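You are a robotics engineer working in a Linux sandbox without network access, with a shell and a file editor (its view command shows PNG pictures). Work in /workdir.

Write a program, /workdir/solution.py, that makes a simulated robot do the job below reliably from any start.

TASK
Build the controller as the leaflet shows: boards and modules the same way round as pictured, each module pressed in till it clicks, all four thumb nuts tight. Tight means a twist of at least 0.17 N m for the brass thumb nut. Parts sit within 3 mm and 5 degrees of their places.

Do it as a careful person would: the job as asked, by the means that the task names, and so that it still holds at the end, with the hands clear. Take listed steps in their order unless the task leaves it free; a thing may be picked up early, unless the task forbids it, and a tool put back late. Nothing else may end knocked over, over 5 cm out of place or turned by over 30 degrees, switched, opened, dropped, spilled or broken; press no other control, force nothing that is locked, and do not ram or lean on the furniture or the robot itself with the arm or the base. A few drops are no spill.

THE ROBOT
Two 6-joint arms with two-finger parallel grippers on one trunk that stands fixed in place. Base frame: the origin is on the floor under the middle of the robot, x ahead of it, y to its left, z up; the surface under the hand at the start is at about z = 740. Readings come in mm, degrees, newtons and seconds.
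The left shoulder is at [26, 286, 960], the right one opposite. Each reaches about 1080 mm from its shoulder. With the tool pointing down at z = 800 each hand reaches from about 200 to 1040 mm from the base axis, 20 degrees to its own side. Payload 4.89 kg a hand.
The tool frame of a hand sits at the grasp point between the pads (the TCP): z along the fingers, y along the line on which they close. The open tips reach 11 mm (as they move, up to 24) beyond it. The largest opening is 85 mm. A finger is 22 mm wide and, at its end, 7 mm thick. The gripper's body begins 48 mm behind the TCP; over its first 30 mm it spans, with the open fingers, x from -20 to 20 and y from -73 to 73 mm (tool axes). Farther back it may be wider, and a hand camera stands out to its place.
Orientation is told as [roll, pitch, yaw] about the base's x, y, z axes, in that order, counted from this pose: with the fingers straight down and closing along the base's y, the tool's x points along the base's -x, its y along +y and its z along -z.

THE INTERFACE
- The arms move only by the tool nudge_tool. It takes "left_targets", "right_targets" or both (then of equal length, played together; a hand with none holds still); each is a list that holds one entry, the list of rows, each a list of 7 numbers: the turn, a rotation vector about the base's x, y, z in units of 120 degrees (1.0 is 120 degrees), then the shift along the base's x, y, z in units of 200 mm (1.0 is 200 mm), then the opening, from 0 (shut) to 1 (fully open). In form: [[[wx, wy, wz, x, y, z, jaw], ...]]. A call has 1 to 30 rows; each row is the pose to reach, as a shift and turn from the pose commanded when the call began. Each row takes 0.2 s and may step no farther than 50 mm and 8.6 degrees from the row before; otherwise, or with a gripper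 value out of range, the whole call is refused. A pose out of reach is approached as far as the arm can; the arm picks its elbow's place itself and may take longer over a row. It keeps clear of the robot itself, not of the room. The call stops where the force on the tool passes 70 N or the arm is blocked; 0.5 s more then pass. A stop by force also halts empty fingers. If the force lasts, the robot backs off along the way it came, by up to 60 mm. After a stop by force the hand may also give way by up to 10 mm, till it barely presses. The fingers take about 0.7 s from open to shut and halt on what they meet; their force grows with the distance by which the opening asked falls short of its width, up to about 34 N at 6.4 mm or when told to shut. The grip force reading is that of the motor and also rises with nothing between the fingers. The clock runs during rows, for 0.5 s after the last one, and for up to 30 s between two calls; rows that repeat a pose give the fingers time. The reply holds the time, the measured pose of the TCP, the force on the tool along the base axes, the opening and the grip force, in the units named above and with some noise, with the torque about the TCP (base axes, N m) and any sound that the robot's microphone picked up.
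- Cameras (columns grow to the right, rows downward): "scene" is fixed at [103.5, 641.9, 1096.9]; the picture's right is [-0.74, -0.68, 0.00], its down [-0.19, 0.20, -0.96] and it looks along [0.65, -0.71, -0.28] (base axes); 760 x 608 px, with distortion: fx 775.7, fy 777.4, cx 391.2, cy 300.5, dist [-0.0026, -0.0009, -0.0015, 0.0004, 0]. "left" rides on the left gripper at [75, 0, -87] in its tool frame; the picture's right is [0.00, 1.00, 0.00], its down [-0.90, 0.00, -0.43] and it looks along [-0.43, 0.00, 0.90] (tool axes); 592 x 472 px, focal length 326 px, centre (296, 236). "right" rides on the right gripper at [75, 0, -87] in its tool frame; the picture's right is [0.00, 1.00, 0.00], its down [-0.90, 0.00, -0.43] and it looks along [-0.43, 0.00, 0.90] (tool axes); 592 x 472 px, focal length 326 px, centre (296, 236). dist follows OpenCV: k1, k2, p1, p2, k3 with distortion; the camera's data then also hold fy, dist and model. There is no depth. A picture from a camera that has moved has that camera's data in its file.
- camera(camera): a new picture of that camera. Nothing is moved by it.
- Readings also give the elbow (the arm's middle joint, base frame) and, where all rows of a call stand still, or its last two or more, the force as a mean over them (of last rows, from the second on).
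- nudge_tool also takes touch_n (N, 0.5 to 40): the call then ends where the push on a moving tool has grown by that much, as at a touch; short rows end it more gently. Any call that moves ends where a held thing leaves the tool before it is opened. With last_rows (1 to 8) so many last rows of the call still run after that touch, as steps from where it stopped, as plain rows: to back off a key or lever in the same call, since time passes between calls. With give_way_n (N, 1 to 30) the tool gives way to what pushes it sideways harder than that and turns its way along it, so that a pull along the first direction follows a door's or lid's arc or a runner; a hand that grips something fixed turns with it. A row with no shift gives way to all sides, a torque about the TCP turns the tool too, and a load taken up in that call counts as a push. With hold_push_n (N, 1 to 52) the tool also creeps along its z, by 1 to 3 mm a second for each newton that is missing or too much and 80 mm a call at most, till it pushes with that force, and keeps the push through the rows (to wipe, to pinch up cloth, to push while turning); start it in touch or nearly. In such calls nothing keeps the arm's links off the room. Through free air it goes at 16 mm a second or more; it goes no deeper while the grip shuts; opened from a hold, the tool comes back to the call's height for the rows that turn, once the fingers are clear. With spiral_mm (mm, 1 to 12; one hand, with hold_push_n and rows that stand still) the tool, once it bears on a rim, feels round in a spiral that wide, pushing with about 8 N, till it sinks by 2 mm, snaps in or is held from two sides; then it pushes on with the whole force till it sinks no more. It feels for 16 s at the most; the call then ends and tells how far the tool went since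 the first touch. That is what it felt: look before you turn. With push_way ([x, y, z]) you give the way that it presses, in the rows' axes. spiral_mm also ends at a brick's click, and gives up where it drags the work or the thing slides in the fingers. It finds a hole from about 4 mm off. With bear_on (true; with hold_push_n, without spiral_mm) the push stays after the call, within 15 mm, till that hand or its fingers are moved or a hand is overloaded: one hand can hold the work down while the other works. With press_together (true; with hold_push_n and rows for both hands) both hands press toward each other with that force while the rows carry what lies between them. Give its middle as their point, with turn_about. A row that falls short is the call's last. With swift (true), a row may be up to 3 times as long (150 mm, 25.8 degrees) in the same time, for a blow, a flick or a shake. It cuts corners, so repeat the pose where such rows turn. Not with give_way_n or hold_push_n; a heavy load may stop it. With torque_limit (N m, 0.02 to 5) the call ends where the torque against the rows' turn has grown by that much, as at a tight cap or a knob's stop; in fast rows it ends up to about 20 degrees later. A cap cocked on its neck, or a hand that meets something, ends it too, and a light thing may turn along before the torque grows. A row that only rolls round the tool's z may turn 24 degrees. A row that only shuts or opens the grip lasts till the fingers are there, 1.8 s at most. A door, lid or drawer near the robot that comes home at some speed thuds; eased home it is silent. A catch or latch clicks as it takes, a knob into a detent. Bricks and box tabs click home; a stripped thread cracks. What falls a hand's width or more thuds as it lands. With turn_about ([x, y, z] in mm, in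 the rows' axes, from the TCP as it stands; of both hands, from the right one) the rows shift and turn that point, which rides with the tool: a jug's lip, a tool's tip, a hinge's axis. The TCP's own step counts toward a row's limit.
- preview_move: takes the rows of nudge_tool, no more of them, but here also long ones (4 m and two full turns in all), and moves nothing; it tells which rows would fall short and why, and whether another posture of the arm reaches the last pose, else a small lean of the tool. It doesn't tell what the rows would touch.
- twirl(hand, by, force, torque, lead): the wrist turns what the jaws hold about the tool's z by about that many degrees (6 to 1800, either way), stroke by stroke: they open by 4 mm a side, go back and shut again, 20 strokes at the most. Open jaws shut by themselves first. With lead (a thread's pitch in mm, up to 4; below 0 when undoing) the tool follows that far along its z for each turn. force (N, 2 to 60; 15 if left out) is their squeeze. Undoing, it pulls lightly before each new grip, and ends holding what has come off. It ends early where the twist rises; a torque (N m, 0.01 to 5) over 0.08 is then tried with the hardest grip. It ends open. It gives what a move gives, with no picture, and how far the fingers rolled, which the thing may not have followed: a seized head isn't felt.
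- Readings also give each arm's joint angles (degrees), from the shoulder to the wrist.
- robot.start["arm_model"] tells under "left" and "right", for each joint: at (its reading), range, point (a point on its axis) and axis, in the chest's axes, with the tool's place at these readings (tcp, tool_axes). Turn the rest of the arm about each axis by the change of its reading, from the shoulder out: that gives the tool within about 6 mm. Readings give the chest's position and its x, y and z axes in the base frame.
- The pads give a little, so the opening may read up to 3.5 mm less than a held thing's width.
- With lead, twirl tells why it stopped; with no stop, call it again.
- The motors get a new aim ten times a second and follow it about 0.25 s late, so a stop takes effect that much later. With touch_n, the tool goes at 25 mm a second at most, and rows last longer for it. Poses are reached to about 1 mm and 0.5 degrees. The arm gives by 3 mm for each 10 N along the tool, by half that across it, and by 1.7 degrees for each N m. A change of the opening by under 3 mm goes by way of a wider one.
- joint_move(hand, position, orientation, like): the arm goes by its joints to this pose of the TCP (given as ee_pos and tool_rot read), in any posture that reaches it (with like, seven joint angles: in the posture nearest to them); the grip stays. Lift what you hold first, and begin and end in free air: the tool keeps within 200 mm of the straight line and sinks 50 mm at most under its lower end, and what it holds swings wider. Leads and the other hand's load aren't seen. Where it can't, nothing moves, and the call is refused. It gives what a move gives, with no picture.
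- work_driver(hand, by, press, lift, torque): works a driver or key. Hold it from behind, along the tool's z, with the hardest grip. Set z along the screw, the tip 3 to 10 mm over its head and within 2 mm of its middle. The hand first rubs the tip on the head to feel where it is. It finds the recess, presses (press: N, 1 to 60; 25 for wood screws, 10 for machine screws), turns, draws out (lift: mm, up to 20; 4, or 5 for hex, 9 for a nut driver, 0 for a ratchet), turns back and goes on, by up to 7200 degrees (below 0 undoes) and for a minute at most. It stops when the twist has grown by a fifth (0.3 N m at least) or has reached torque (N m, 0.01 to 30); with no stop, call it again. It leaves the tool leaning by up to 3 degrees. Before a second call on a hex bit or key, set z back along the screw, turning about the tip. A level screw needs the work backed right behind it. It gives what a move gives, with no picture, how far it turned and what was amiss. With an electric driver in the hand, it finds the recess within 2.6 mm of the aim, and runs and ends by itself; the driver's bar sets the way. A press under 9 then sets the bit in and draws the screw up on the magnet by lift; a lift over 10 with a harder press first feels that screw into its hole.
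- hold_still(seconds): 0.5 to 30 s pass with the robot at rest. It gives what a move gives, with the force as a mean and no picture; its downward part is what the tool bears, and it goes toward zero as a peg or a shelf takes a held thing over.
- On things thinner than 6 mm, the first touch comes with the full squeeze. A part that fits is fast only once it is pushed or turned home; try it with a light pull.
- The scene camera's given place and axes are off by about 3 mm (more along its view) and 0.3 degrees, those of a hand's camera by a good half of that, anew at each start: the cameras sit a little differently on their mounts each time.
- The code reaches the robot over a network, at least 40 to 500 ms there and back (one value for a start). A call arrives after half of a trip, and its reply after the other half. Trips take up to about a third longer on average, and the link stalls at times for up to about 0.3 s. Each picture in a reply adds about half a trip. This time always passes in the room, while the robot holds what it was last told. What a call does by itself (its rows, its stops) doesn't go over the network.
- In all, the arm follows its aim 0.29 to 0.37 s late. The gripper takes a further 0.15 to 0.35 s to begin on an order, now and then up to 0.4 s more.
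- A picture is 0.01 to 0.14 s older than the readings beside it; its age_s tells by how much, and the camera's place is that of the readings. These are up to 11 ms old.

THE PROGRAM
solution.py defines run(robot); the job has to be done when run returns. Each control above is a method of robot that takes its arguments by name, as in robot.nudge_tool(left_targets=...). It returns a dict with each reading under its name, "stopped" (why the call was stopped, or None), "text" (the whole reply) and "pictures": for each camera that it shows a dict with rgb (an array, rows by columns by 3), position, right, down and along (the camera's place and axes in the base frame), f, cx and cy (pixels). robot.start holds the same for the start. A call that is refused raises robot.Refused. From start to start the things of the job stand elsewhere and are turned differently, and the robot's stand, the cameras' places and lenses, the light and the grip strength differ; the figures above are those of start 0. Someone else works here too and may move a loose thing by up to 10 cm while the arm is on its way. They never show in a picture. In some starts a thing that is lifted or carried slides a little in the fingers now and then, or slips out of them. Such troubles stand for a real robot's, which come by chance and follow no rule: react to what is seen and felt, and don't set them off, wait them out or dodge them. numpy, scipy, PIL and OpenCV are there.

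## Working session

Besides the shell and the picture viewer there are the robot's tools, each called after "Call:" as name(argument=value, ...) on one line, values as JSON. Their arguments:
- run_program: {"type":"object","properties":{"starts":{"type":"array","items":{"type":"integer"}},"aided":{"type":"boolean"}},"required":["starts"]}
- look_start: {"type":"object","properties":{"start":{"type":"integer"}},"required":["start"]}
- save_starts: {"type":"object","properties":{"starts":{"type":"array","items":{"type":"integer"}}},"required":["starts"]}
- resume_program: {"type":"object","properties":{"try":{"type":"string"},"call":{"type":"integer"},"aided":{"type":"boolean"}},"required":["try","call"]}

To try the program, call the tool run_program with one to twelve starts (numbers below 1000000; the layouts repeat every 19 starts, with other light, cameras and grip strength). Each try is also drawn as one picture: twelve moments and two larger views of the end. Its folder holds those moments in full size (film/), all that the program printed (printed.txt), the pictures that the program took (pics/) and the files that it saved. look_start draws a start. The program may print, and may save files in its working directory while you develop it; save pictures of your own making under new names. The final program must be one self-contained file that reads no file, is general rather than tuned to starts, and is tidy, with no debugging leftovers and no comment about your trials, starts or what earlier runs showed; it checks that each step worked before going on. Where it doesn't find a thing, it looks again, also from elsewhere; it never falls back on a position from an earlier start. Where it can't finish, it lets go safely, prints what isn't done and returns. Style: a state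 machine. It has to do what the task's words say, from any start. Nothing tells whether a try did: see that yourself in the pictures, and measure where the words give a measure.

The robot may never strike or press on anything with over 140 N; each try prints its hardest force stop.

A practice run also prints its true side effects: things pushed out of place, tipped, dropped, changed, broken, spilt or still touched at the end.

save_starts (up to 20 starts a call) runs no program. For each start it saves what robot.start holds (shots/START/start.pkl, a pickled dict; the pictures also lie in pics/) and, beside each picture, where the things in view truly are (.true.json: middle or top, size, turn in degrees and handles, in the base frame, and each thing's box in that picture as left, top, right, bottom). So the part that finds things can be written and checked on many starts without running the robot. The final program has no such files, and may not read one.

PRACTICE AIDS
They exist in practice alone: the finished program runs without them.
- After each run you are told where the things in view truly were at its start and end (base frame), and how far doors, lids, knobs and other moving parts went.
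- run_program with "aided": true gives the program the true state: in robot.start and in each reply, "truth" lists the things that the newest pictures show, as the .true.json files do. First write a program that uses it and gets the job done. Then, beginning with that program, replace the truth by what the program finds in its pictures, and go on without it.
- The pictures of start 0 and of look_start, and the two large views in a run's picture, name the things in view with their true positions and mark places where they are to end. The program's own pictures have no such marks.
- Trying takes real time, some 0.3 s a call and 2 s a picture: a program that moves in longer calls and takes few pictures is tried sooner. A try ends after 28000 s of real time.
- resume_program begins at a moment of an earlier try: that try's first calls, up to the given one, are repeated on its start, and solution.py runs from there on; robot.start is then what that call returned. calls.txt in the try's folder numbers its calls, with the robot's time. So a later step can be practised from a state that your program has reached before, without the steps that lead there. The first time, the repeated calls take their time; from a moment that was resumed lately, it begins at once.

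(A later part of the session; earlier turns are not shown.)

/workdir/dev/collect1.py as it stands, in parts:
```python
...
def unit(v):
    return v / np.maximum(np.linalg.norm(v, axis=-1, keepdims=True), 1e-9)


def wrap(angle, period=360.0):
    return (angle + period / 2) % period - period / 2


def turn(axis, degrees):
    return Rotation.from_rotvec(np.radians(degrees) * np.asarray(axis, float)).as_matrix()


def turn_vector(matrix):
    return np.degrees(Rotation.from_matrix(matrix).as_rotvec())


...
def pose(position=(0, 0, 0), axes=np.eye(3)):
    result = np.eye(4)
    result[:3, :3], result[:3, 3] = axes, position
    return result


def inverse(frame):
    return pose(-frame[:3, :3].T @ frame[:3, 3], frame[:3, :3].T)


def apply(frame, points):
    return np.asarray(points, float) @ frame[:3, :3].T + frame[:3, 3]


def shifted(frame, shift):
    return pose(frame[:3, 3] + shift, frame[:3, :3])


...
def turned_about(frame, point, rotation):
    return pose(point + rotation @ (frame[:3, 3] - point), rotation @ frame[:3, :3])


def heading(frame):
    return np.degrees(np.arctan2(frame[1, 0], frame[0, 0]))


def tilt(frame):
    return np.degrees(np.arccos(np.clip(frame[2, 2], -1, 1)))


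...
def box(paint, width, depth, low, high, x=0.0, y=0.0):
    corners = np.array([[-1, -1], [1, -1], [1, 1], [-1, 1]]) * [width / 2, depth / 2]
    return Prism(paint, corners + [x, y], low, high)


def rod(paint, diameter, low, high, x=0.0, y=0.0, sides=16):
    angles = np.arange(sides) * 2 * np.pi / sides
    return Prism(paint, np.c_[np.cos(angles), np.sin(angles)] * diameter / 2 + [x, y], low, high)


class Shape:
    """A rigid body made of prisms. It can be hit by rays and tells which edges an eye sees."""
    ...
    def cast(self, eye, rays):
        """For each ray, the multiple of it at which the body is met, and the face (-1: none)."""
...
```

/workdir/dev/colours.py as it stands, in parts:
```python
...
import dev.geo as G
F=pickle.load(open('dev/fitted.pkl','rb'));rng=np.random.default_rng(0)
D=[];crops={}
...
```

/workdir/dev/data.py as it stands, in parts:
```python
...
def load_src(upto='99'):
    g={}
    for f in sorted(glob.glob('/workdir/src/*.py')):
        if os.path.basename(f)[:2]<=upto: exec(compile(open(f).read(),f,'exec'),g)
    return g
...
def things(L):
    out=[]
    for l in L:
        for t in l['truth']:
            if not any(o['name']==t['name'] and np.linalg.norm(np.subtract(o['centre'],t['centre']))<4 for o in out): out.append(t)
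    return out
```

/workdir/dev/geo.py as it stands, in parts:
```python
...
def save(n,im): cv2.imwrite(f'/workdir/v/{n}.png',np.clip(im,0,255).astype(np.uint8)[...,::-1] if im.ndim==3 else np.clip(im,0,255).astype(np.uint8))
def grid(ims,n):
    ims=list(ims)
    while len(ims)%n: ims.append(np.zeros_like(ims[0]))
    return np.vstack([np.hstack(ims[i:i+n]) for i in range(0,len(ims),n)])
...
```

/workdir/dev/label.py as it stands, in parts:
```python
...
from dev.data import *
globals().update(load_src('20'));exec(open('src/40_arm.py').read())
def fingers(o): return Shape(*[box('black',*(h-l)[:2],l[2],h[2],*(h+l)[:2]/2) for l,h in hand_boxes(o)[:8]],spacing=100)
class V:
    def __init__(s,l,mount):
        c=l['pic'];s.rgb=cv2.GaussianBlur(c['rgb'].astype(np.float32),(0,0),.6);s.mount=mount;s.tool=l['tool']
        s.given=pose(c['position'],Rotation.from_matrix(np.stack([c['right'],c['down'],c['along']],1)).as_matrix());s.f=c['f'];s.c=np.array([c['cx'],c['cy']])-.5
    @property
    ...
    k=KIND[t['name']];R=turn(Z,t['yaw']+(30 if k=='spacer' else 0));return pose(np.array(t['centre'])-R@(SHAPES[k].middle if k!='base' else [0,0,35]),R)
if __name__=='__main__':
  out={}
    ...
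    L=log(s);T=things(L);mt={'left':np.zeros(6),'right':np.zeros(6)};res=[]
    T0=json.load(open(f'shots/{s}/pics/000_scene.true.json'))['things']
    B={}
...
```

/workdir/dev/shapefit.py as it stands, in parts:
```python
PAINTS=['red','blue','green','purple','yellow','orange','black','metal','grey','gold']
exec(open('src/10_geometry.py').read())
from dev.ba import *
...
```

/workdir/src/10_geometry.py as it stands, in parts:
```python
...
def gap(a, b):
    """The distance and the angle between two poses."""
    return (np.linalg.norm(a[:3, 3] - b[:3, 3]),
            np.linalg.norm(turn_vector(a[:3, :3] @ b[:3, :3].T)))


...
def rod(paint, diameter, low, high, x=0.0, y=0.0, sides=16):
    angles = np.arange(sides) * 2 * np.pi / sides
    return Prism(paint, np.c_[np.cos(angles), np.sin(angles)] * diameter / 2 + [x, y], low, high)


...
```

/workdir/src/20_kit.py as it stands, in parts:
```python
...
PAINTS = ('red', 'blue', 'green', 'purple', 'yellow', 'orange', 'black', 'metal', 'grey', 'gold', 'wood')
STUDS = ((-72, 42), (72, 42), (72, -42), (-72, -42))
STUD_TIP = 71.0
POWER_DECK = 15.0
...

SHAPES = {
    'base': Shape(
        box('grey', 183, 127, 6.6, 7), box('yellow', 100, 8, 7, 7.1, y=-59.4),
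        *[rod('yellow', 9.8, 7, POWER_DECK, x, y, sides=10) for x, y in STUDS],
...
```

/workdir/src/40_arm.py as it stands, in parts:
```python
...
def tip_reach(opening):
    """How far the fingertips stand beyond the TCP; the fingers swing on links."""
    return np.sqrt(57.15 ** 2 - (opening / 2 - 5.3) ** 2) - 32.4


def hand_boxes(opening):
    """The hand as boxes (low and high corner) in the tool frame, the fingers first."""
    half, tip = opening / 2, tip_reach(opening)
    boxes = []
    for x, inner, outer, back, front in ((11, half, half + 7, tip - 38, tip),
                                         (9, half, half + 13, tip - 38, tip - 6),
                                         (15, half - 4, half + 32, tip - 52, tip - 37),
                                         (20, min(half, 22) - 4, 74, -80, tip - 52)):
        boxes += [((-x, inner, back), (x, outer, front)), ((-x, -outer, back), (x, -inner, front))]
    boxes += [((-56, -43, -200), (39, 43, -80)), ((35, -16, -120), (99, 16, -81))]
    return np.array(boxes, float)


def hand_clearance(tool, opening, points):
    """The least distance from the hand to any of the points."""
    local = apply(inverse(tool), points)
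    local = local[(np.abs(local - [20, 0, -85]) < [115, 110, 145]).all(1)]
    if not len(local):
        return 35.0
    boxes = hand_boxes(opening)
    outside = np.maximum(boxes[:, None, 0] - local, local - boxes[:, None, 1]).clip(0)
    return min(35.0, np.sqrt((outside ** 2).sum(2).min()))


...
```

View /workdir/v/a.png

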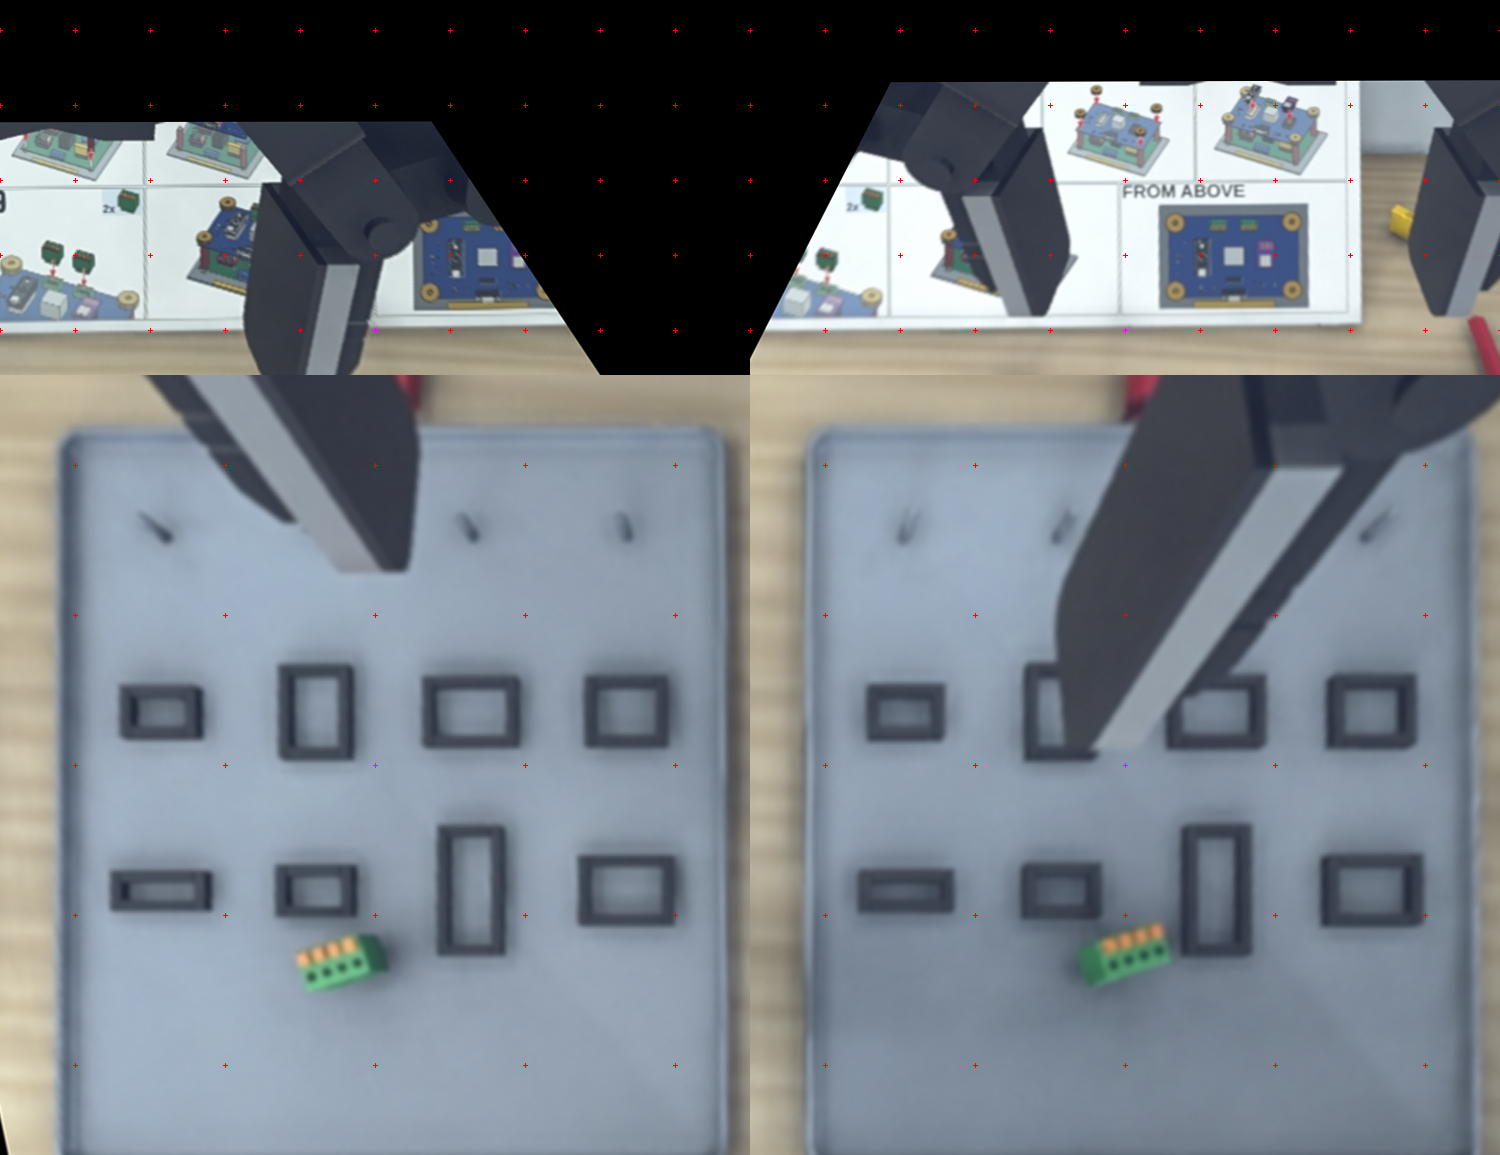

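```bash
cd /workdir && python - <<'E'
s=open('src/20_kit.py').read()
s=s.replace("""SHAPES = {
    'base'""","""def tray_frame(width, depth, x, y):
    return box('black', width, depth, 4, 9.5, x, y), box('grey', width - 9, depth - 9, 9.5, 9.6, x, y)


SHAPES = {
    'leaflet': Shape(
        box('metal', 422, 305, -0.4, 0, y=152.5), box('blue', 88, 56, 0, 0.1, 126, 45),
        rod('blue', 50, 0, 0.1, -26, 55, sides=8), spacing=8),
    'tray': Shape(
        box('grey', 222, 250, 3.6, 4),
        *[box('grey', 4, 250, 4, 8.5, x=x) for x in (-109, 109)],
        *[box('grey', 222, 4, 4, 8.5, y=y) for y in (-123, 123)],
        *[rod('grey', 4, 4, 19, x, 90, sides=4) for x in (-78, -26, 26, 78)],
        *tray_frame(26, 18, -78, 30), *tray_frame(24, 32, -26, 30), *tray_frame(32, 24, 26, 30),
        *tray_frame(28, 24, 78, 30), *tray_frame(32, 14, -78, -30), *tray_frame(26, 18, -26, -30),
        *tray_frame(22, 44, 26, -30), *tray_frame(32, 24, 78, -30), spacing=5),
    'base'""")
s=s.replace("box('grey', 183, 127, 6.6, 7)","box('grey', 183, 127, 6.6, 7)")
open('src/20_kit.py','w').write(s)
E
cat > src/30_vision.py <<'E'
# ---------------------------------------------------------------------------
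# Seeing. Things are found by their paints and measured by their edges.
# ---------------------------------------------------------------------------

# The hue of each vivid paint, how far it may stray, and its least saturation.
VIVID = {'red': (-4, 19, 0.09), 'blue': (-143, 19, 0.085), 'green': (145, 38, 0.06), 'purple': (-95, 24, 0.05),
         'yellow': (47, 14, 0.135), 'orange': (25, 12, 0.15), 'gold': (50, 22, 0.085)}
WOOD_TINT = np.array([1.1, 1.04, 0.86])
# How much a matching pixel counts: the dull paints are found all over the room.
PAINT_WEIGHTS = np.array([1.0 if paint in VIVID else 0.6 if paint == 'black' else 0.35 for paint in PAINTS])
WIDE_SEARCH = (10, 8, 6, 5, 4, 3, 2, 1.5, 1.5)
NARROW_SEARCH = (5, 4, 3, 2, 1.5, 1.5)
# How far a fit may plausibly move a thing: along x, y, z (mm) and about them (degrees).
LEVEL = (10, 10, 5, 0.05, 0.05, 15)
LOOSE = (10, 10, 6, 8, 8, 15)


def ramp(value, low, high):
    return np.clip((value - low) / (high - low), 0, 1)


def paint_likeness(rgb):
    """For each pixel and paint, from 0 to 1. The colours are relative to the light around."""
    red, green, blue = cv2.split(rgb)
    light = (red + green + blue) / 3
    saturation, hue = cv2.cartToPolar(red - (green + blue) / 2, 0.866 * (green - blue), angleInDegrees=True)
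    saturation /= 3 * light + 0.25
    like = {paint: ramp(np.abs(wrap(hue - middle)), 1.25 * stray, 0.75 * stray)
            * ramp(saturation, 0.75 * least, 1.25 * least) for paint, (middle, stray, least) in VIVID.items()}
    warmth = saturation * np.cos(np.radians(hue - 45))
    like['black'] = np.maximum(ramp(light, 0.72, 0.55) * ramp(saturation, 0.11, 0.06), ramp(light, 0.48, 0.38))
    like['metal'] = ramp(light, 0.5, 0.75) * ramp(saturation, 0.08, 0.05) * ramp(warmth, 0.05, 0.025)
    like['grey'] = ramp(light, 0.55, 0.75) * ramp(saturation, 0.09, 0.06) * ramp(warmth, 0.005, -0.012)
    like['wood'] = ramp(warmth, 0.015, 0.03) * ramp(saturation, 0.14, 0.11) * ramp(saturation - warmth, 0.02, 0.01)
    return np.dstack([like[paint] for paint in PAINTS]).astype(np.float16)


class Thing:
    """Something on the table, where it was seen last."""

    def __init__(self, kind, where, shape=None):
        self.kind, self.pose, self.shape = kind, where, shape or SHAPES[kind]
        self.large = self.shape.size.max() > 100

    @property
    def middle(self):
        return apply(self.pose, self.shape.middle)

    def hides(self, eye, points):
        local = inverse(self.pose)
        return self.shape.cast(apply(local, eye), (points - eye) @ local[:3, :3].T)[0] < 0.985


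class View:
    """A picture from a hand's camera, evened out for colour cast and light."""

    def __init__(self, picture, hand, mount_error):
        self.hand, self.mount_error = hand, mount_error
        axes = np.column_stack([picture['right'], picture['down'], picture['along']])
        self.given = pose(picture['position'], Rotation.from_matrix(axes).as_matrix())
        self.focal, self.centre = picture['f'], np.array([picture['cx'], picture['cy']]) - 0.5
        self.size = np.array(picture['rgb'].shape[1::-1])
        self.free = ~self.silhouette([(hand, prism) for prism in hand.shape.prisms], 3)
        self.rgb = self.evened(cv2.GaussianBlur(np.asarray(picture['rgb'], np.float32), (0, 0), 0.6))
        self.paints = paint_likeness(self.rgb)

    def evened(self, rgb):
        """The hand is taken for neutral black and the warm part of the room for wood."""
        small, free = rgb[4::8, 4::8], self.free[4::8, 4::8]
        dark, room = np.percentile(small[~free], 30, axis=0), small[free]
        warmth = (room[:, 0] - room[:, 2]) / (room.sum(1) + 30)
        wood = room[(warmth > 0.02) & (warmth < 0.13) & (room[:, 1] > room[:, 2]) & (room.max(1) < 250)]
        gain = np.ones(3)
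        if len(wood) > 0.1 * len(room):
            wood = np.median(wood[wood.sum(1) >= np.median(wood.sum(1))], axis=0)
            gain = (wood.mean() * WOOD_TINT - dark.mean()) / (wood - dark).clip(10)
        light = np.where(free, small.mean(2), np.median(room)).astype(np.uint8)
        light = cv2.GaussianBlur(cv2.medianBlur(light, 19).astype(np.float32), (0, 0), 3).clip(20)
        return (((rgb - dark) * gain + dark.mean()) / cv2.resize(light, self.size)[..., None]).astype(np.float32)

    @property
    def camera(self):
        return self.given @ pose(self.mount_error[:3], turn(self.mount_error[3:], 1))

    def project(self, points):
        local = apply(inverse(self.camera), points)
        return self.focal * local[..., :2] / local[..., 2:].clip(5) + self.centre

    def rays(self, pixels):
        return np.c_[(np.atleast_2d(pixels) - self.centre) / self.focal,
                     np.ones(len(np.atleast_2d(pixels)))] @ self.camera[:3, :3].T

    def on_level(self, pixels, z):
        eye, rays = self.camera[:3, 3], self.rays(pixels)
        return eye + rays * (z - eye[2]) / rays[:, 2:].clip(None, -0.05)

    def silhouette(self, prisms, margin):
        """The pixels that (thing, prism) pairs cover."""
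        mask = np.zeros(self.size[::-1], np.uint8)
        for thing, prism in prisms:
            outline = self.project(apply(thing.pose, prism.corners)).round().astype(np.int32)
            cv2.fillConvexPoly(mask, cv2.convexHull(outline), 1)
        return cv2.dilate(mask, np.ones((2 * margin + 1,) * 2)) > 0

    def shows(self, points, others=()):
        """Which points are in the picture, and behind neither the hand nor the other things."""
        pixels, eye = self.project(points), self.camera[:3, 3]
        shown = ((pixels > 4) & (pixels < self.size - 5)).all(1)
        for other in (self.hand, *others):
            outline = self.project(apply(other.pose, other.shape.corners))
            behind = shown & ((pixels > outline.min(0)) & (pixels < outline.max(0))).all(1)
            if behind.any():
                shown[behind] = ~other.hides(eye, points[behind])
        return shown

    def render(self, thing, stride):
        """The pixels on a grid that the thing covers, with their paints and their places in the room."""
        outline = self.project(apply(thing.pose, thing.shape.corners)).clip(-100, self.size + 100) // stride
        axes = [np.arange(low, high + 2, dtype=int) * stride for low, high in zip(outline.min(0), outline.max(0))]
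        pixels = np.stack(np.meshgrid(*axes), -1).reshape(-1, 2)
        eye, rays = self.camera[:3, 3], self.rays(pixels)
        depth, face = thing.shape.cast(apply(inverse(thing.pose), eye), rays @ thing.pose[:3, :3])
        met = face >= 0
        return pixels[met], thing.shape.paints[face[met]], eye + rays[met] * depth[met, None]

    def scale(self, point):
        """Pixels for each mm at that point."""
        return self.focal / max(apply(inverse(self.camera), point)[2], 60)

    def edges(self, thing, reach, others):
        """The thing's edge points, their normals in the picture, how far off the seen edge is, and how clear."""
        index, paints = thing.shape.edges(apply(inverse(thing.pose), self.camera[:3, 3]))
        points = apply(thing.pose, thing.shape.points[index])
        shown = self.shows(points, others)
        points, paints = points[shown], paints[shown]
        if not len(points):
            return points, np.zeros((0, 2)), np.zeros(0), np.zeros(0)
        pixels = self.project(points)
        ways = unit(self.project(points + 0.1 * thing.shape.ways[index[shown]] @ thing.pose[:3, :3].T) - pixels)
        normals = ways[:, ::-1] * [-1, 1]
        steps = np.arange(-reach - 2, reach + 2.1, 0.5)
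        line = (pixels[:, None] + steps[:, None] * normals[:, None]).clip(0, self.size - 1)
        colours = cv2.remap(self.rgb, line.astype(np.float32), None, cv2.INTER_CUBIC)
        slope = np.linalg.norm(colours[:, 2:] - colours[:, :-2], axis=2)
        before, slope, after, steps = slope[:, 2:-4], slope[:, 3:-3], slope[:, 4:-2], steps[4:-4]
        columns, rows = line.round().astype(int).transpose(2, 0, 1)
        change = np.zeros_like(slope)
        for paint, sign in ((paints[:, :1], 1), (paints[:, 1:], -1)):
            like = self.paints[rows, columns, paint] * (paint >= 0)
            change += sign * (like[:, :-8] - like[:, 8:]) / (paints >= 0).sum(1, keepdims=True).clip(1)
        clear = (slope >= before) * (slope > after) * ramp(slope, 0.02, 0.14) * (0.3 + 0.7 * change).clip(0.02)
        best = np.arange(len(points)), (clear * slope ** 0.3 * np.exp(-(steps / reach) ** 2)).argmax(1)
        bend = (before - 2 * slope + after)[best].clip(None, -1e-6)
        return points, normals, steps[best[1]] + ((before - after)[best] / bend).clip(-1, 1) / 4, clear[best]


def fit(thing, views, slack, others=(), search=NARROW_SEARCH, slack_axes=np.eye(3), calibrate=False):
    """Move the thing till its edges lie on those in the views. To calibrate, move their camera too."""
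    start, frame = Thing(thing.kind, thing.pose), np.kron(np.eye(4), slack_axes)
    frame[6:, 6:] = np.eye(6)
    stiffness = frame @ np.diag(1 / np.r_[slack, 1.5, 1.5, 2.5, 0.15, 0.15, 0.15] ** 2) @ frame.T
    for reach in search:
        middle, matrix = thing.middle, stiffness.copy()
        pull = -stiffness @ np.r_[middle - start.middle, turn_vector(thing.pose[:3, :3] @ start.pose[:3, :3].T),
                                  views[0].mount_error * calibrate]
        for view in views:
            points, normals, offsets, clear = view.edges(thing, reach, others)
            local = apply(inverse(view.camera), points)
            across = view.focal / local[:, 2:] * np.c_[normals, -(normals * local[:, :2]).sum(1) / local[:, 2]]
            outward = across @ view.camera[:3, :3].T
            rates = np.c_[outward, np.radians(np.cross(points - middle, outward)),
                          np.c_[across, np.radians(np.cross(local, across))] * -float(calibrate)]
            weights = clear / (1 + (offsets / (0.35 * reach)) ** 2)
            matrix += rates.T @ (rates * weights[:, None])
            pull += rates.T @ (weights * offsets)
        step = np.linalg.solve(matrix, pull)
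        thing.pose = shifted(turned_about(thing.pose, middle, turn(step[3:6], 1)), step[:3])
        views[0].mount_error += step[6:]


class Match:
    """How well views bear out a thing's pose: by its paints and by its edges, each from 0 to 1."""

    def __init__(self, thing, views, others=()):
        areas, agreed = np.zeros((2, len(PAINTS)))
        found, self.looks = [0.0], 0.0
        for view in views:
            scale = view.scale(thing.middle)
            stride = int(scale * thing.shape.size.max() / 70) + 1
            pixels, paints, points = view.render(thing, stride)
            shown = view.shows(points, others)
            if shown.sum() < 20:
                continue
            like = view.paints[pixels[shown, 1], pixels[shown, 0], paints[shown]]
            areas += np.bincount(paints[shown], None, len(PAINTS)) * (stride / scale) ** 2
            agreed += np.bincount(paints[shown], like, len(PAINTS)) * (stride / scale) ** 2
            _, _, offsets, clear = view.edges(thing, 2, others)
            found += list(ramp(clear, 0.05, 0.25) * ramp(np.abs(offsets), 1.8, 0.6))
            self.looks += shown.mean()
        shares = np.sqrt(areas) * PAINT_WEIGHTS
        self.paints = shares @ (agreed / areas.clip(1e-6)) / max(shares.sum(), 1e-6)
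        self.edges = np.mean(found)
        self.score = PAINT_WEIGHTS @ (agreed - 0.4 * areas) / max(self.looks, 0.5) * self.edges
        self.good = self.paints > 0.5 and self.edges > 0.4


def patches(view, paint, known, large):
    """The patches of a paint that no known thing accounts for: (cut off, -area, their pixels, view)."""
    mask = ((view.paints[..., PAINTS.index(paint)] > 0.5) & view.free & ~accounted(view, paint, known)).astype(np.uint8)
    if paint in ('black', 'grey'):
        mask = cv2.morphologyEx(mask, cv2.MORPH_OPEN, np.ones((5, 5)))
    count, labels, stats, _ = cv2.connectedComponentsWithStats(cv2.dilate(mask, np.ones((5, 5))))
    inner = cv2.erode(view.free.astype(np.uint8), np.ones((5, 5)), borderValue=0)
    result = []
    for label in range(1, count):
        left, top, width, height, _ = stats[label]
        window = np.s_[top:top + height, left:left + width]
        pixels = np.argwhere((labels[window] == label) & (mask[window] > 0))[:, ::-1] + [left, top]
        if len(pixels) > (250 if large else 35):
            result.append((not inner[pixels[:, 1], pixels[:, 0]].all(), -len(pixels), pixels, view))
    return result


def accounted(view, paint, known):
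    """The pixels where the known things explain that paint. Parts may lie on the floor of a large thing."""
    prisms = [(thing, prism) for thing in known for index, prism in enumerate(thing.shape.prisms)
              if index or prism.paint == paint or not thing.large or thing.kind == 'leaflet']
    return view.silhouette([(thing, prism) for thing, prism in prisms
                            if thing.kind != 'tray' or paint not in VIVID], 4)


def guesses(kind, rests, view, patch, table):
    """Poses of a kind that would show that patch, as (score, pose), the best first."""
    shape, key = SHAPES[kind], PAINTS.index(KEY_PAINTS[kind])
    centre, result = patch.mean(0), []
    scale = view.scale(view.on_level(centre, table)[0])
    stride = int(scale * shape.size.max() / 55) + 1
    play = int(scale * shape.size.max() * 0.35 / stride)
    evidence = np.where(view.free[::stride, ::stride, None], view.paints[::stride, ::stride] - 0.4, 0)
    for axes in rests:
        thing = Thing(kind, pose(axes=axes))
        lift = table + 2 - (shape.corners @ axes[2]).min()
        thing.pose = pose(view.on_level(centre, table + 10)[0] - thing.middle, axes)
        thing.pose[2, 3] = lift
        for _ in range(2):
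            pixels, paints, points = view.render(thing, stride)
            if (paints == key).sum() < 5:
                break
            anchor, level = pixels[paints == key].mean(0), points[paints == key, 2].mean()
            break
    return result
E
echo
```

```text
(no output)
```

```bash
cd /workdir && python - <<'E'
s=open('src/30_vision.py').read()
s=s[:s.index('def guesses(')]+'''def resting_ways(kind, toppled):
    """The orientations in which a kind may lie about."""
    leans = [turn(X, LEAFLET_SLOPE if kind == 'leaflet' else 0)]
    if toppled:
        leans = [turn(X, 90), turn(X, 180), turn(X, -90), turn(Y, 90), turn(Y, -90)]
        leans = {'spacer': leans[:1], 'nut': leans[:2] + [turn(X, 25)]}.get(kind, leans)
    step = 10 if SHAPES[kind].size.max() > 100 else 15
    return [turn(Z, yaw) @ lean for lean in leans
            for yaw in range(0, REPEATS.get(kind, 360) if abs(lean[2, 2]) > 0.99 else 360, step)]


def guesses(kind, toppled, view, patch, floor):
    """The few placings of a kind on that floor that show the patch best."""
    shape, centre, result = SHAPES[kind], patch.mean(0), []
    anchor = next(prism for prism in shape.prisms if prism.paint == KEY_PAINTS[kind]).corners.mean(0)
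    span = view.scale(view.on_level(centre, floor)[0]) * shape.size.max()
    stride = int(span / 55) + 1
    play = int(0.35 * span / stride)
    border = play + 100 // stride + 3
    evidence = np.where(view.free[::stride, ::stride, None], view.paints[::stride, ::stride] - 0.4, 0) * PAINT_WEIGHTS
    evidence = np.pad(evidence.transpose(2, 0, 1).astype(np.float32), ((0,), (border,), (border,)))
    for axes in resting_ways(kind, toppled):
        level = floor + 2 + ((anchor - shape.corners) @ axes[2]).max()
        pixels, paints, _ = view.render(Thing(kind, pose(view.on_level(centre, level)[0] - axes @ anchor, axes)), stride)
        if len(pixels) < 10:
            continue
        cells = pixels // stride + border
        low, high = cells.min(0), cells.max(0) + 1
        stencil = np.zeros((len(PAINTS), *(high - low)[::-1]), np.float32)
        stencil[paints, cells[:, 1] - low[1], cells[:, 0] - low[0]] = 1
        window = evidence[:, low[1] - play:high[1] + play, low[0] - play:high[0] + play]
        scores = sum(cv2.matchTemplate(window[paint], stencil[paint], cv2.TM_CCORR) for paint in np.unique(paints))
        _, score, _, place = cv2.minMaxLoc(scores)
        position = view.on_level(centre + (np.array(place) - play) * stride, level)[0]
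        result.append((score, Thing(kind, pose(position - axes @ anchor, axes))))
    best = []
    for _, thing in sorted(result, key=lambda entry: -entry[0]):
        if len(best) < 4 and all(gap(thing.pose, other.pose)[1] > 25 for other in best):
            best.append(thing)
    return best


def identify(kinds, view, patch, views, known, floor):
    """The thing that shows that patch, if it is of one of the kinds."""
    best = None
    for toppled in (False, True):
        for thing in (thing for kind in kinds for thing in guesses(kind, toppled, view, patch, floor)):
            slack = LEVEL if thing.kind in FIXTURES else LOOSE
            if thing.large:
                fit(thing, [view], slack, search=(16, 12, 10, 8, 6))
            near = [other for other in views if other is not view and other.shows(thing.middle[None], known)[0]]
            near = [view] + sorted(near, key=lambda other: -other.scale(thing.middle))[:3]
            fit(thing, near, slack, search=WIDE_SEARCH if thing.large else NARROW_SEARCH)
            thing.match = Match(thing, near, known)
            if thing.match.good and (best is None or thing.match.score > best.match.score * (1 + 0.1 * toppled)):
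                best = thing
        if SHAPES[kinds[0]].size.max() > 100 or best and best.match.paints > 0.7 and best.match.edges > 0.65:
            break
    return best


def find(kinds, views, known, floor):
    """The things of these kinds that the views show besides the known ones."""
    found, large = [], SHAPES[kinds[0]].size.max() > 100
    paint = KEY_PAINTS[kinds[0]]
    for _, area, patch, view in sorted((entry for view in views for entry in patches(view, paint, known, large)),
                                       key=lambda entry: entry[:2]):
        patch = patch[~accounted(view, paint, found)[patch[:, 1], patch[:, 0]]]
        if len(patch) > max(35, -0.25 * area) and not (large and found):
            thing = identify(kinds, view, patch, views, known + found, floor)
            found += [thing] if thing else []
    return found

'''
open('src/30_vision.py','w').write(s)
s=open('src/20_kit.py').read()
s=s.replace("STUD_TIP = 71.0","LEAFLET_SLOPE = 60.0\nSTUD_TIP = 71.0")
s=s.rstrip()+'''
FIXTURES = ('leaflet', 'base', 'tray')
KEY_PAINTS = {'leaflet': 'blue', 'base': 'yellow', 'tray': 'grey', 'power board': 'green', 'logic board': 'blue',
              'radio': 'purple', 'plug': 'green', 'driver': 'red', 'spacer': 'red', 'relay': 'blue',
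              'fuse': 'yellow', 'nut': 'yellow', 'processor': 'black'}
# The turn about z after which a part is the same again.
REPEATS = {'spacer': 60, 'nut': 15}

'''
open('src/20_kit.py','w').write(s)
s=open('src/10_geometry.py').read()
s=s.replace("angles = np.arange(sides) * 2 * np.pi / sides","angles = (np.arange(sides) + 0.5) * 2 * np.pi / sides")
open('src/10_geometry.py','w').write(s)
s=open('src/40_arm.py').read()
s=s.replace('''def hand_clearance(''','''def hand_in_view(tool, opening):
    """What the camera sees of its own hand."""
    prisms = [box('black', *(high - low)[:2], low[2], high[2], *(low + high)[:2] / 2)
              for low, high in hand_boxes(opening)[:8]]
    return Thing('hand', tool, Shape(*prisms, box('black', 44, 80, -80, -38), spacing=200))


def hand_clearance(''')
open('src/40_arm.py','w').write(s)
E
cat > dev/vis.py <<'E'
from dev.geo import *
from dev.data import *
import sys,time
SRC=load_src();globals().update(SRC)
np.set_printoptions(suppress=True,linewidth=200)
def mkview(l,mt):
    v=View(l['pic'],hand_in_view(l['tool'],l['opening']),mt[l['side']]);v.raw=l['pic']['rgb'];return v
COL=np.array([(255,0,0),(0,0,255),(0,170,0),(170,0,200),(255,255,0),(255,120,0),(0,0,0),(200,255,255),(130,130,150),(255,150,200),(150,110,70)])
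def labels(v):
    p=v.paints.astype(np.float32)*np.r_[[1]*7,.9,.95,.8,.9];im=np.where(p.max(2)[...,None]>.4,COL[p.argmax(2)],255);im[~v.free]//=2;return im
def draw(v,things,k=1):
    im=up(v.raw.copy(),k)
    for t in things:
        i,_=t.shape.edges(apply(inverse(t.pose),v.camera[:3,3]));P=apply(t.pose,t.shape.points[i]);uv=((v.project(P[v.shows(P)])+.5)*k).astype(int)
        im[uv[:,1],uv[:,0]]=(0,255,255)
        if t.large or k>2: im[uv[:,1]+1,uv[:,0]]=im[uv[:,1],uv[:,0]+1]=(255,0,255)
    return im
def zoom(v,t,r=40,k=4,things=None):
    u=(v.project(t.middle)*k).clip(0,v.size*k-1);return cv2.getRectSubPix(draw(v,things if things is not None else [t],k),(2*r*k,2*r*k),(round(u[0])+.5,round(u[1])+.5))
E
cat > /tmp/a.py <<'E'
from dev.vis import *
ims=[]
for s,ks in ((1,(0,3,5)),(5,(0,3,5)),(17,(1,6,7))):
    L=[l for l in log(s) if l['tag'] in('over','survey')];mt={'left':np.zeros(6),'right':np.zeros(6)}
    for k in ks:
        t=time.time();v=mkview(L[k],mt);t=time.time()-t
        ims.append(labels(v))
print(t);save('a',grid(ims,3))
E
python -c "exec(open('/tmp/a.py').read())"
```

```text
0.10427570343017578
```

View /workdir/v/a.png

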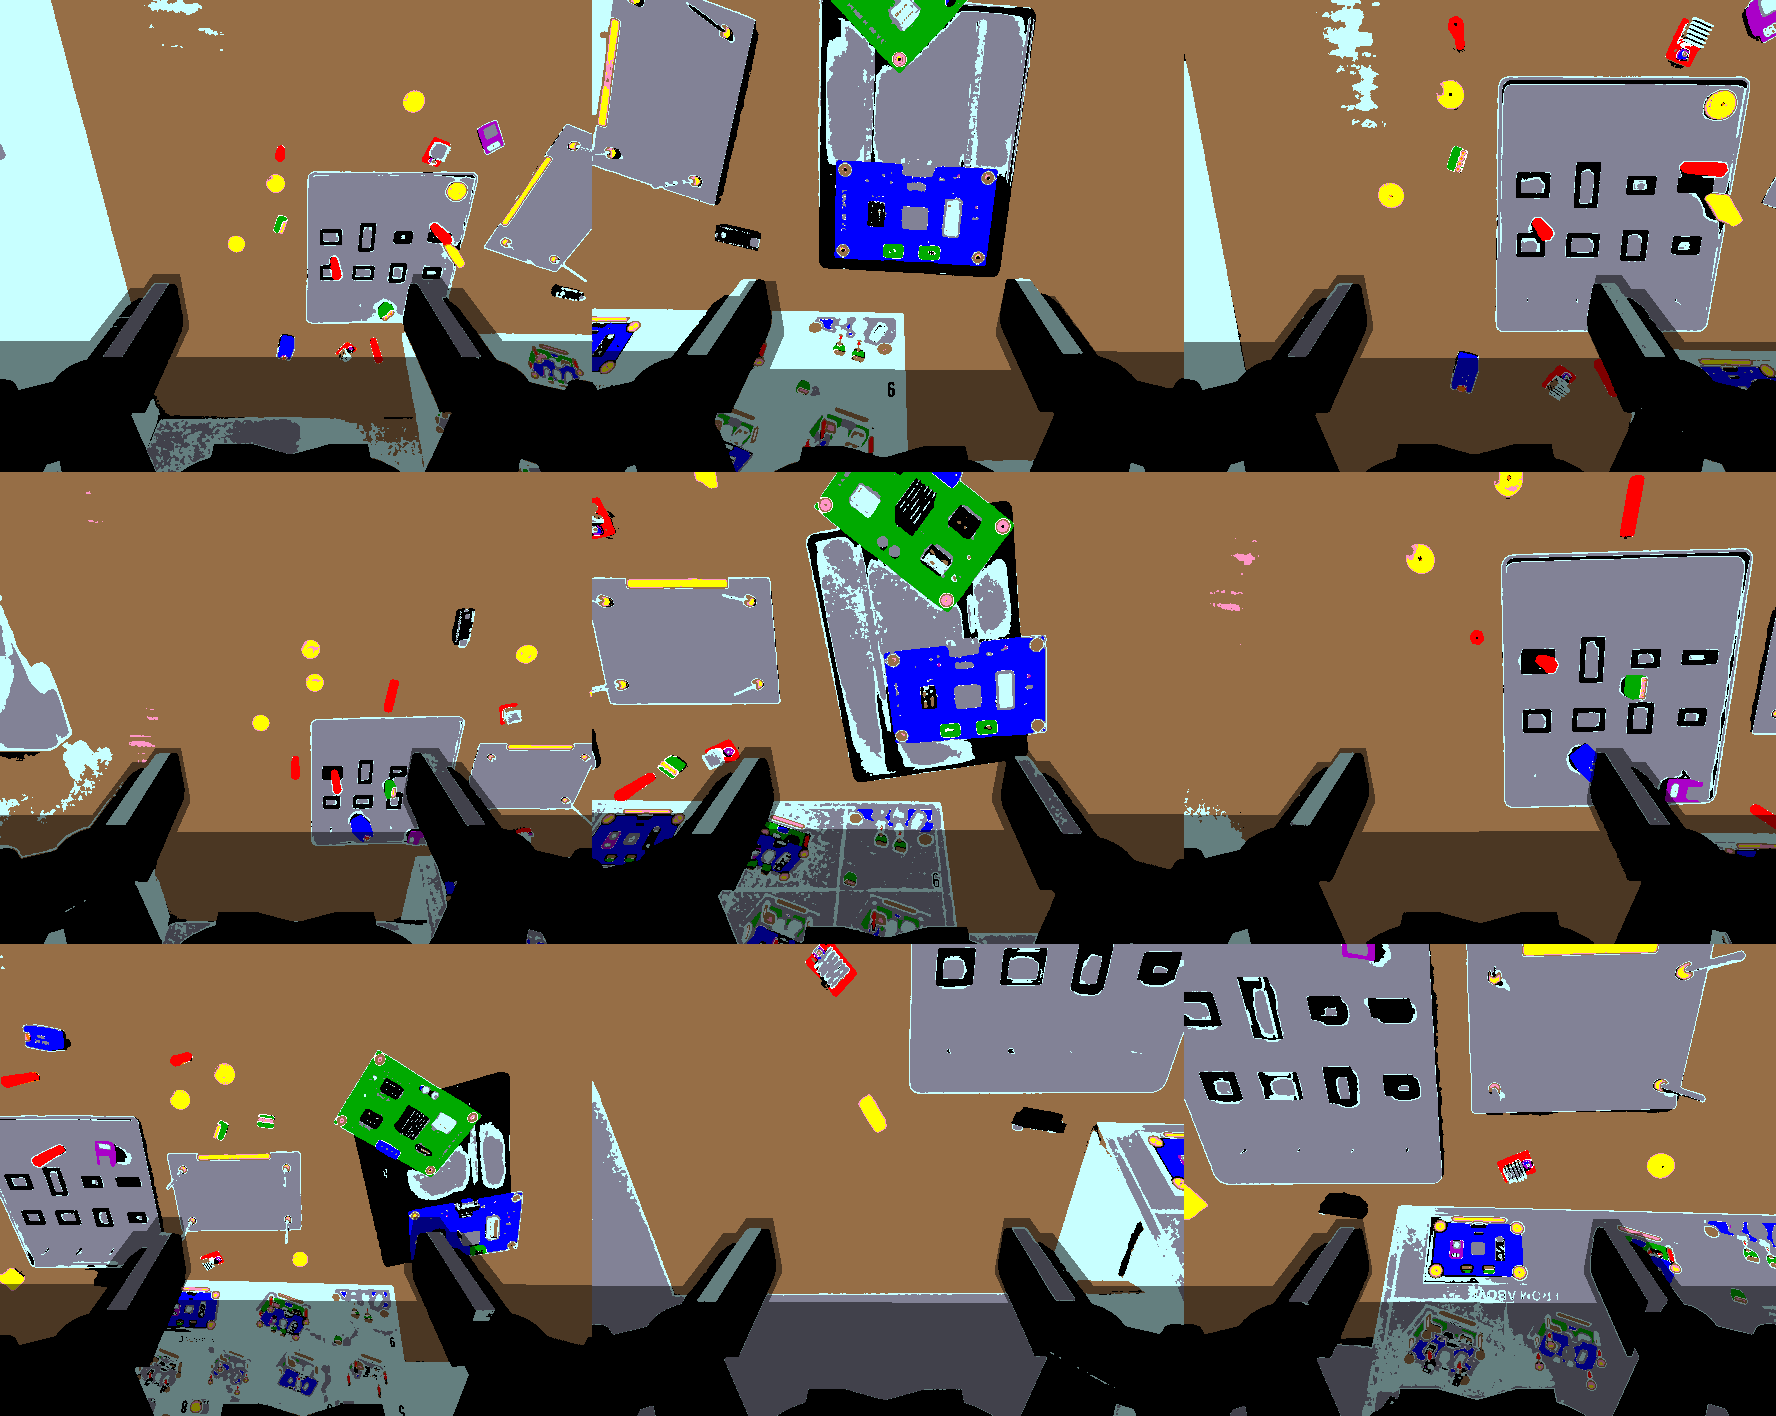

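```bash
cd /workdir && python - <<'E'
s=open('src/40_arm.py').read()
a=s.index('    prisms = [box(');b=s.index('def hand_clearance(')
s=s[:a]+'''    half, tip = opening / 2, tip_reach(opening)
    prisms = [box('black', width, outer - inner, back, front, y=side * (inner + outer) / 2)
              for width, inner, outer, back, front in ((22, half, half + 7, tip - 38, tip),
                                                       (15, half, half + 13, tip - 38, tip - 8),
                                                       (28, half - 1, half + 26, tip - 52, tip - 38),
                                                       (38, 0.6 * half + 2, 74, -75, tip - 52))
              for side in (-1, 1)]
    return Thing('hand', tool, Shape(*prisms, box('black', 36, 80, -80, -55), spacing=200))


'''+s[b:]
open('src/40_arm.py','w').write(s)
E
cat > /tmp/a.py <<'E'
from dev.vis import *
ims=[];ims2=[]
for s in (1,5,8,12,14,17,3,15):
    L=[l for l in log(s) if l['tag'] in('over','survey')];mt={'left':np.zeros(6),'right':np.zeros(6)}
    g=np.stack([*np.meshgrid(np.arange(200,1400,3),np.arange(-850,800,3),indexing='ij'),np.full((400,550),740)],-1).astype(float)
    E=np.zeros((400,550));N=E.copy();W=E.copy()
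    for l in L:
        v=mkview(l,mt);uv=v.project(g).astype(np.float32)
        lum=np.log(cv2.remap(v.rgb.mean(2),uv,None,cv2.INTER_LINEAR).clip(.05));ok=cv2.remap(v.free.astype(np.uint8),uv,None,cv2.INTER_NEAREST)
        wood=cv2.remap(v.paints[...,-1].astype(np.float32),uv,None,cv2.INTER_NEAREST)>.5
        d=abs(cv2.GaussianBlur(lum,(0,0),1)-cv2.GaussianBlur(lum,(0,0),2))
        e=cv2.medianBlur((d*1e4).clip(0,255).astype(np.uint8),11)*cv2.erode(ok*wood,np.ones((9,9)))
        ok=cv2.erode(ok,np.ones((9,9)));E+=e*ok;N+=ok
    im=cv2.applyColorMap((E/N.clip(1)*2.5).clip(0,255).astype(np.uint8),cv2.COLORMAP_JET)[...,::-1]*(N>0)[...,None];ims.append(im[::-1,::-1])
l=pickle.load(open(sorted(glob.glob('runs/005_start0/*hover*.pkl'))[2],'rb'));print(l.keys(),sorted(glob.glob('runs/00[56]_start0/*hover*.pkl')))
save('a',grid(ims,3))
E
python -c "exec(open('/tmp/a.py').read())"
```

```text
dict_keys(['stopped', 'text', 'taken', 'truth', 'pictures']) ['runs/005_start0/drv_hover.pkl', 'runs/005_start0/fuse_hover.pkl', 'runs/005_start0/power_hover.pkl', 'runs/005_start0/relay_hover.pkl', 'runs/006_start0/logic_hover.pkl', 'runs/006_start0/nut_hover.pkl', 'runs/006_start0/sp0_hover.pkl', 'runs/006_start0/sp1_hover.pkl', 'runs/006_start0/sp2_hover.pkl', 'runs/006_start0/sp3_hover.pkl']
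```

View /workdir/v/a.png

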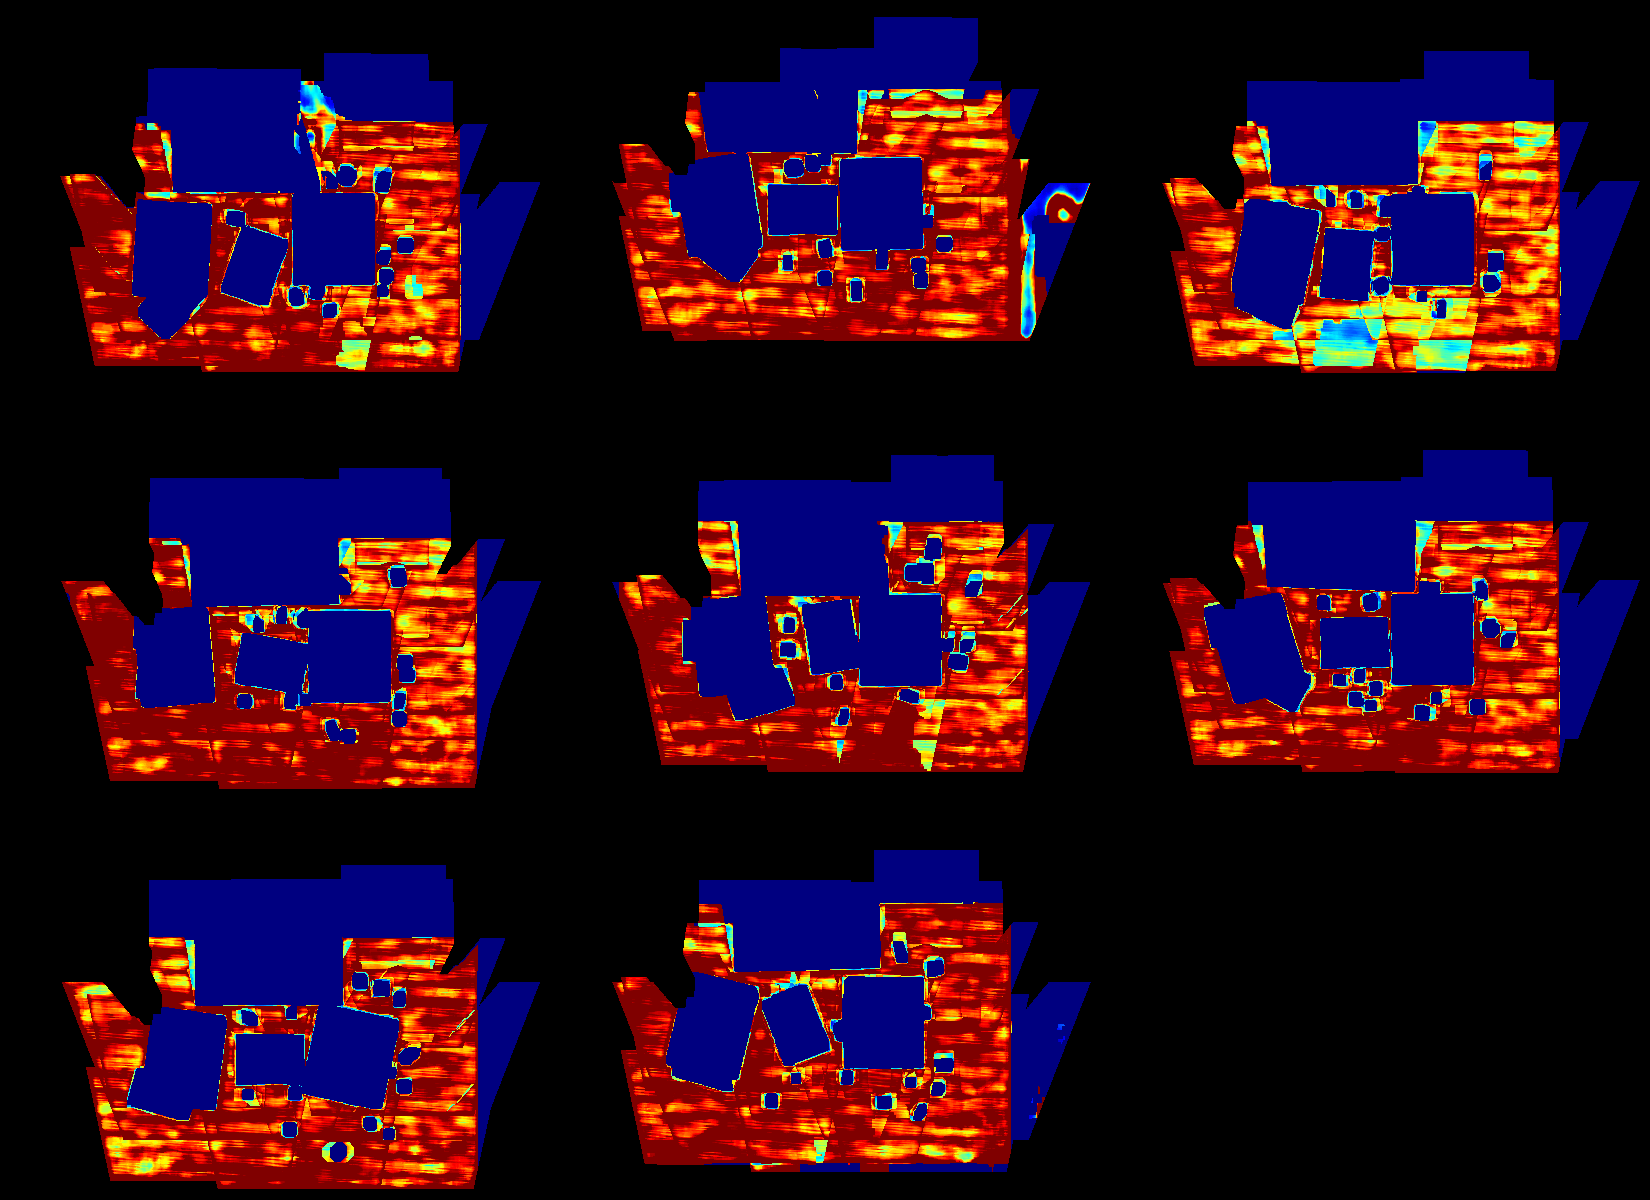

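```bash
cd /workdir && cat > dev/tfind.py <<'E'
from dev.vis import *
cv2.setNumThreads(1)
def true_list(s,L):
    T=json.load(open(f'shots/{s}/pics/000_scene.true.json'))['things']
    return T+[t for t in things(L) if not any(o['name']==t['name'] and np.linalg.norm(np.subtract(o['centre'],t['centre']))<6 for o in T)]
def one(s):
    L=log(s);mt=pickle.load(open('dev/fitted.pkl','rb'))[s][0];t0=time.process_time()
    if 'raw' in sys.argv: mt={k:np.zeros(6) for k in mt}
    vs=[mkview(l,mt) for l in L if l['tag'] in('over','survey')];known=[];tm=[]
    for kinds in (['leaflet'],['base'],['tray'],['power board'],['logic board'],['radio'],['plug'],['driver','spacer'],['relay'],['fuse','nut'],['processor']):
        t1=time.process_time();known+=find(kinds,vs[:2] if kinds[0] in('leaflet','base') else vs,known,740);tm.append(round(time.process_time()-t1,1))
    out=[f'{s}: {time.process_time()-t0:.0f}s '+' '.join(f'{k.kind}{k.pose[:3,3].round()} {heading(k.pose):.0f} ({k.match.paints:.2f},{k.match.edges:.2f})' for k in known if k.kind in('leaflet','tray'))];left=[k for k in known if k.kind not in('leaflet','tray')];st=[];nuts=0
    for t in true_list(s,L):
        kind=KIND[t['name']];c=[k for k in left if k.kind==kind and np.linalg.norm((k.middle-t['centre'])[:2])<10]
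        if not c: out.append(f'   MISSED {kind} {t["centre"]} {t["tilt"]}');continue
        k=c[0];left.remove(k);e=k.middle-t['centre'];ey=wrap(heading(k.pose)-t['yaw'],{'fuse':180,'spacer':1,'nut':1}.get(kind,360));nuts+=kind=='nut'
        st.append((kind,k.match.paints,k.match.edges))
        if np.linalg.norm(e[:2])>2.5 or abs(e[2])>5 or abs(ey)>8 or abs(tilt(k.pose)-t['tilt'])>7: out.append(f'   off {kind} {e.round(1)} yaw {ey:.0f} tilt {tilt(k.pose):.0f}/{t["tilt"]} ({k.match.paints:.2f},{k.match.edges:.2f}) {k.match.looks:.1f}')
    for k in left:
        if k.kind=='nut' and nuts+sum(o.kind=='nut' for o in left)==4 and tilt(k.pose)<8: continue
        out.append(f'   extra {k.kind} {k.middle.round()} tilt {tilt(k.pose):.0f} ({k.match.paints:.2f},{k.match.edges:.2f}) {k.match.looks:.1f}')
    if sum(o.kind=='nut' for o in known)!=4: out.append('   NUTS %d'%sum(o.kind=='nut' for o in known))
    save(f'f{s}',grid([draw(v,known) for v in vs[1:]],3))
    return '\n'.join(out),st,tm
if __name__=='__main__':
    import multiprocessing as mp
    S=[int(a) for a in sys.argv[1:] if a.isdigit()] or sorted(LOGS);ST=[];TM=[]
    for o,st,tm in mp.Pool(2).imap(one,S): print(o);ST+=st;TM.append(tm)
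    print(np.mean(TM,0).round(1))
    for k in SHAPES:
        a=np.array([x[1:] for x in ST if x[0]==k])
        if len(a): print(k,len(a),np.percentile(a,[0,10,50],axis=0).T.round(2).tolist())
E
export OMP_NUM_THREADS=1 OPENBLAS_NUM_THREADS=1; time python -m dev.tfind
```

```text
Still running in the background as job /tmp/bash_jobs.1000/cb6e912c0cff (pid 2243).
```

```bash
cd /workdir; cat /tmp/bash_jobs.1000/cb6e912c0cff/std*; top -bn1 | head -12; kill -- -$(cat /tmp/bash_jobs.1000/cb6e912c0cff/pid)
```

```text
top - 14:53:32 up  1:27,  0 users,  load average: 2.00, 1.77, 0.99
Tasks: 84 total, 3 running, 81 sleep, 0 d-sleep, 0 stopped, 0 zombie
%Cpu(s): 90.7 us,  4.7 sy,  0.0 ni,  0.0 id,  0.0 wa,  0.0 hi,  0.0 si,  4.7 st 
MiB Mem :   3984.8 total,   2806.9 free,    798.9 used,    602.3 buff/cache     
MiB Swap:      0.0 total,      0.0 free,      0.0 used.   3185.8 avail Mem 

  PID USER      PR  NI    VIRT    RES    SHR S  %CPU  %MEM     TIME+ COMMAND
 2247 agent     20   0  585180 293032  26092 R  96.6   7.2   9:26.12 python3.13
 2248 agent     20   0  586652 294516  26108 R  96.6   7.2   9:23.94 python3.13
    1 root      10 -10   66072  13528  10156 S   0.0   0.3   0:27.28 process_a+
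    2 root      20   0       0      0      0 S   0.0   0.0   0:00.00 kthreadd
    3 root      20   0       0      0      0 S   0.0   0.0   0:00.00 pool_work+
```

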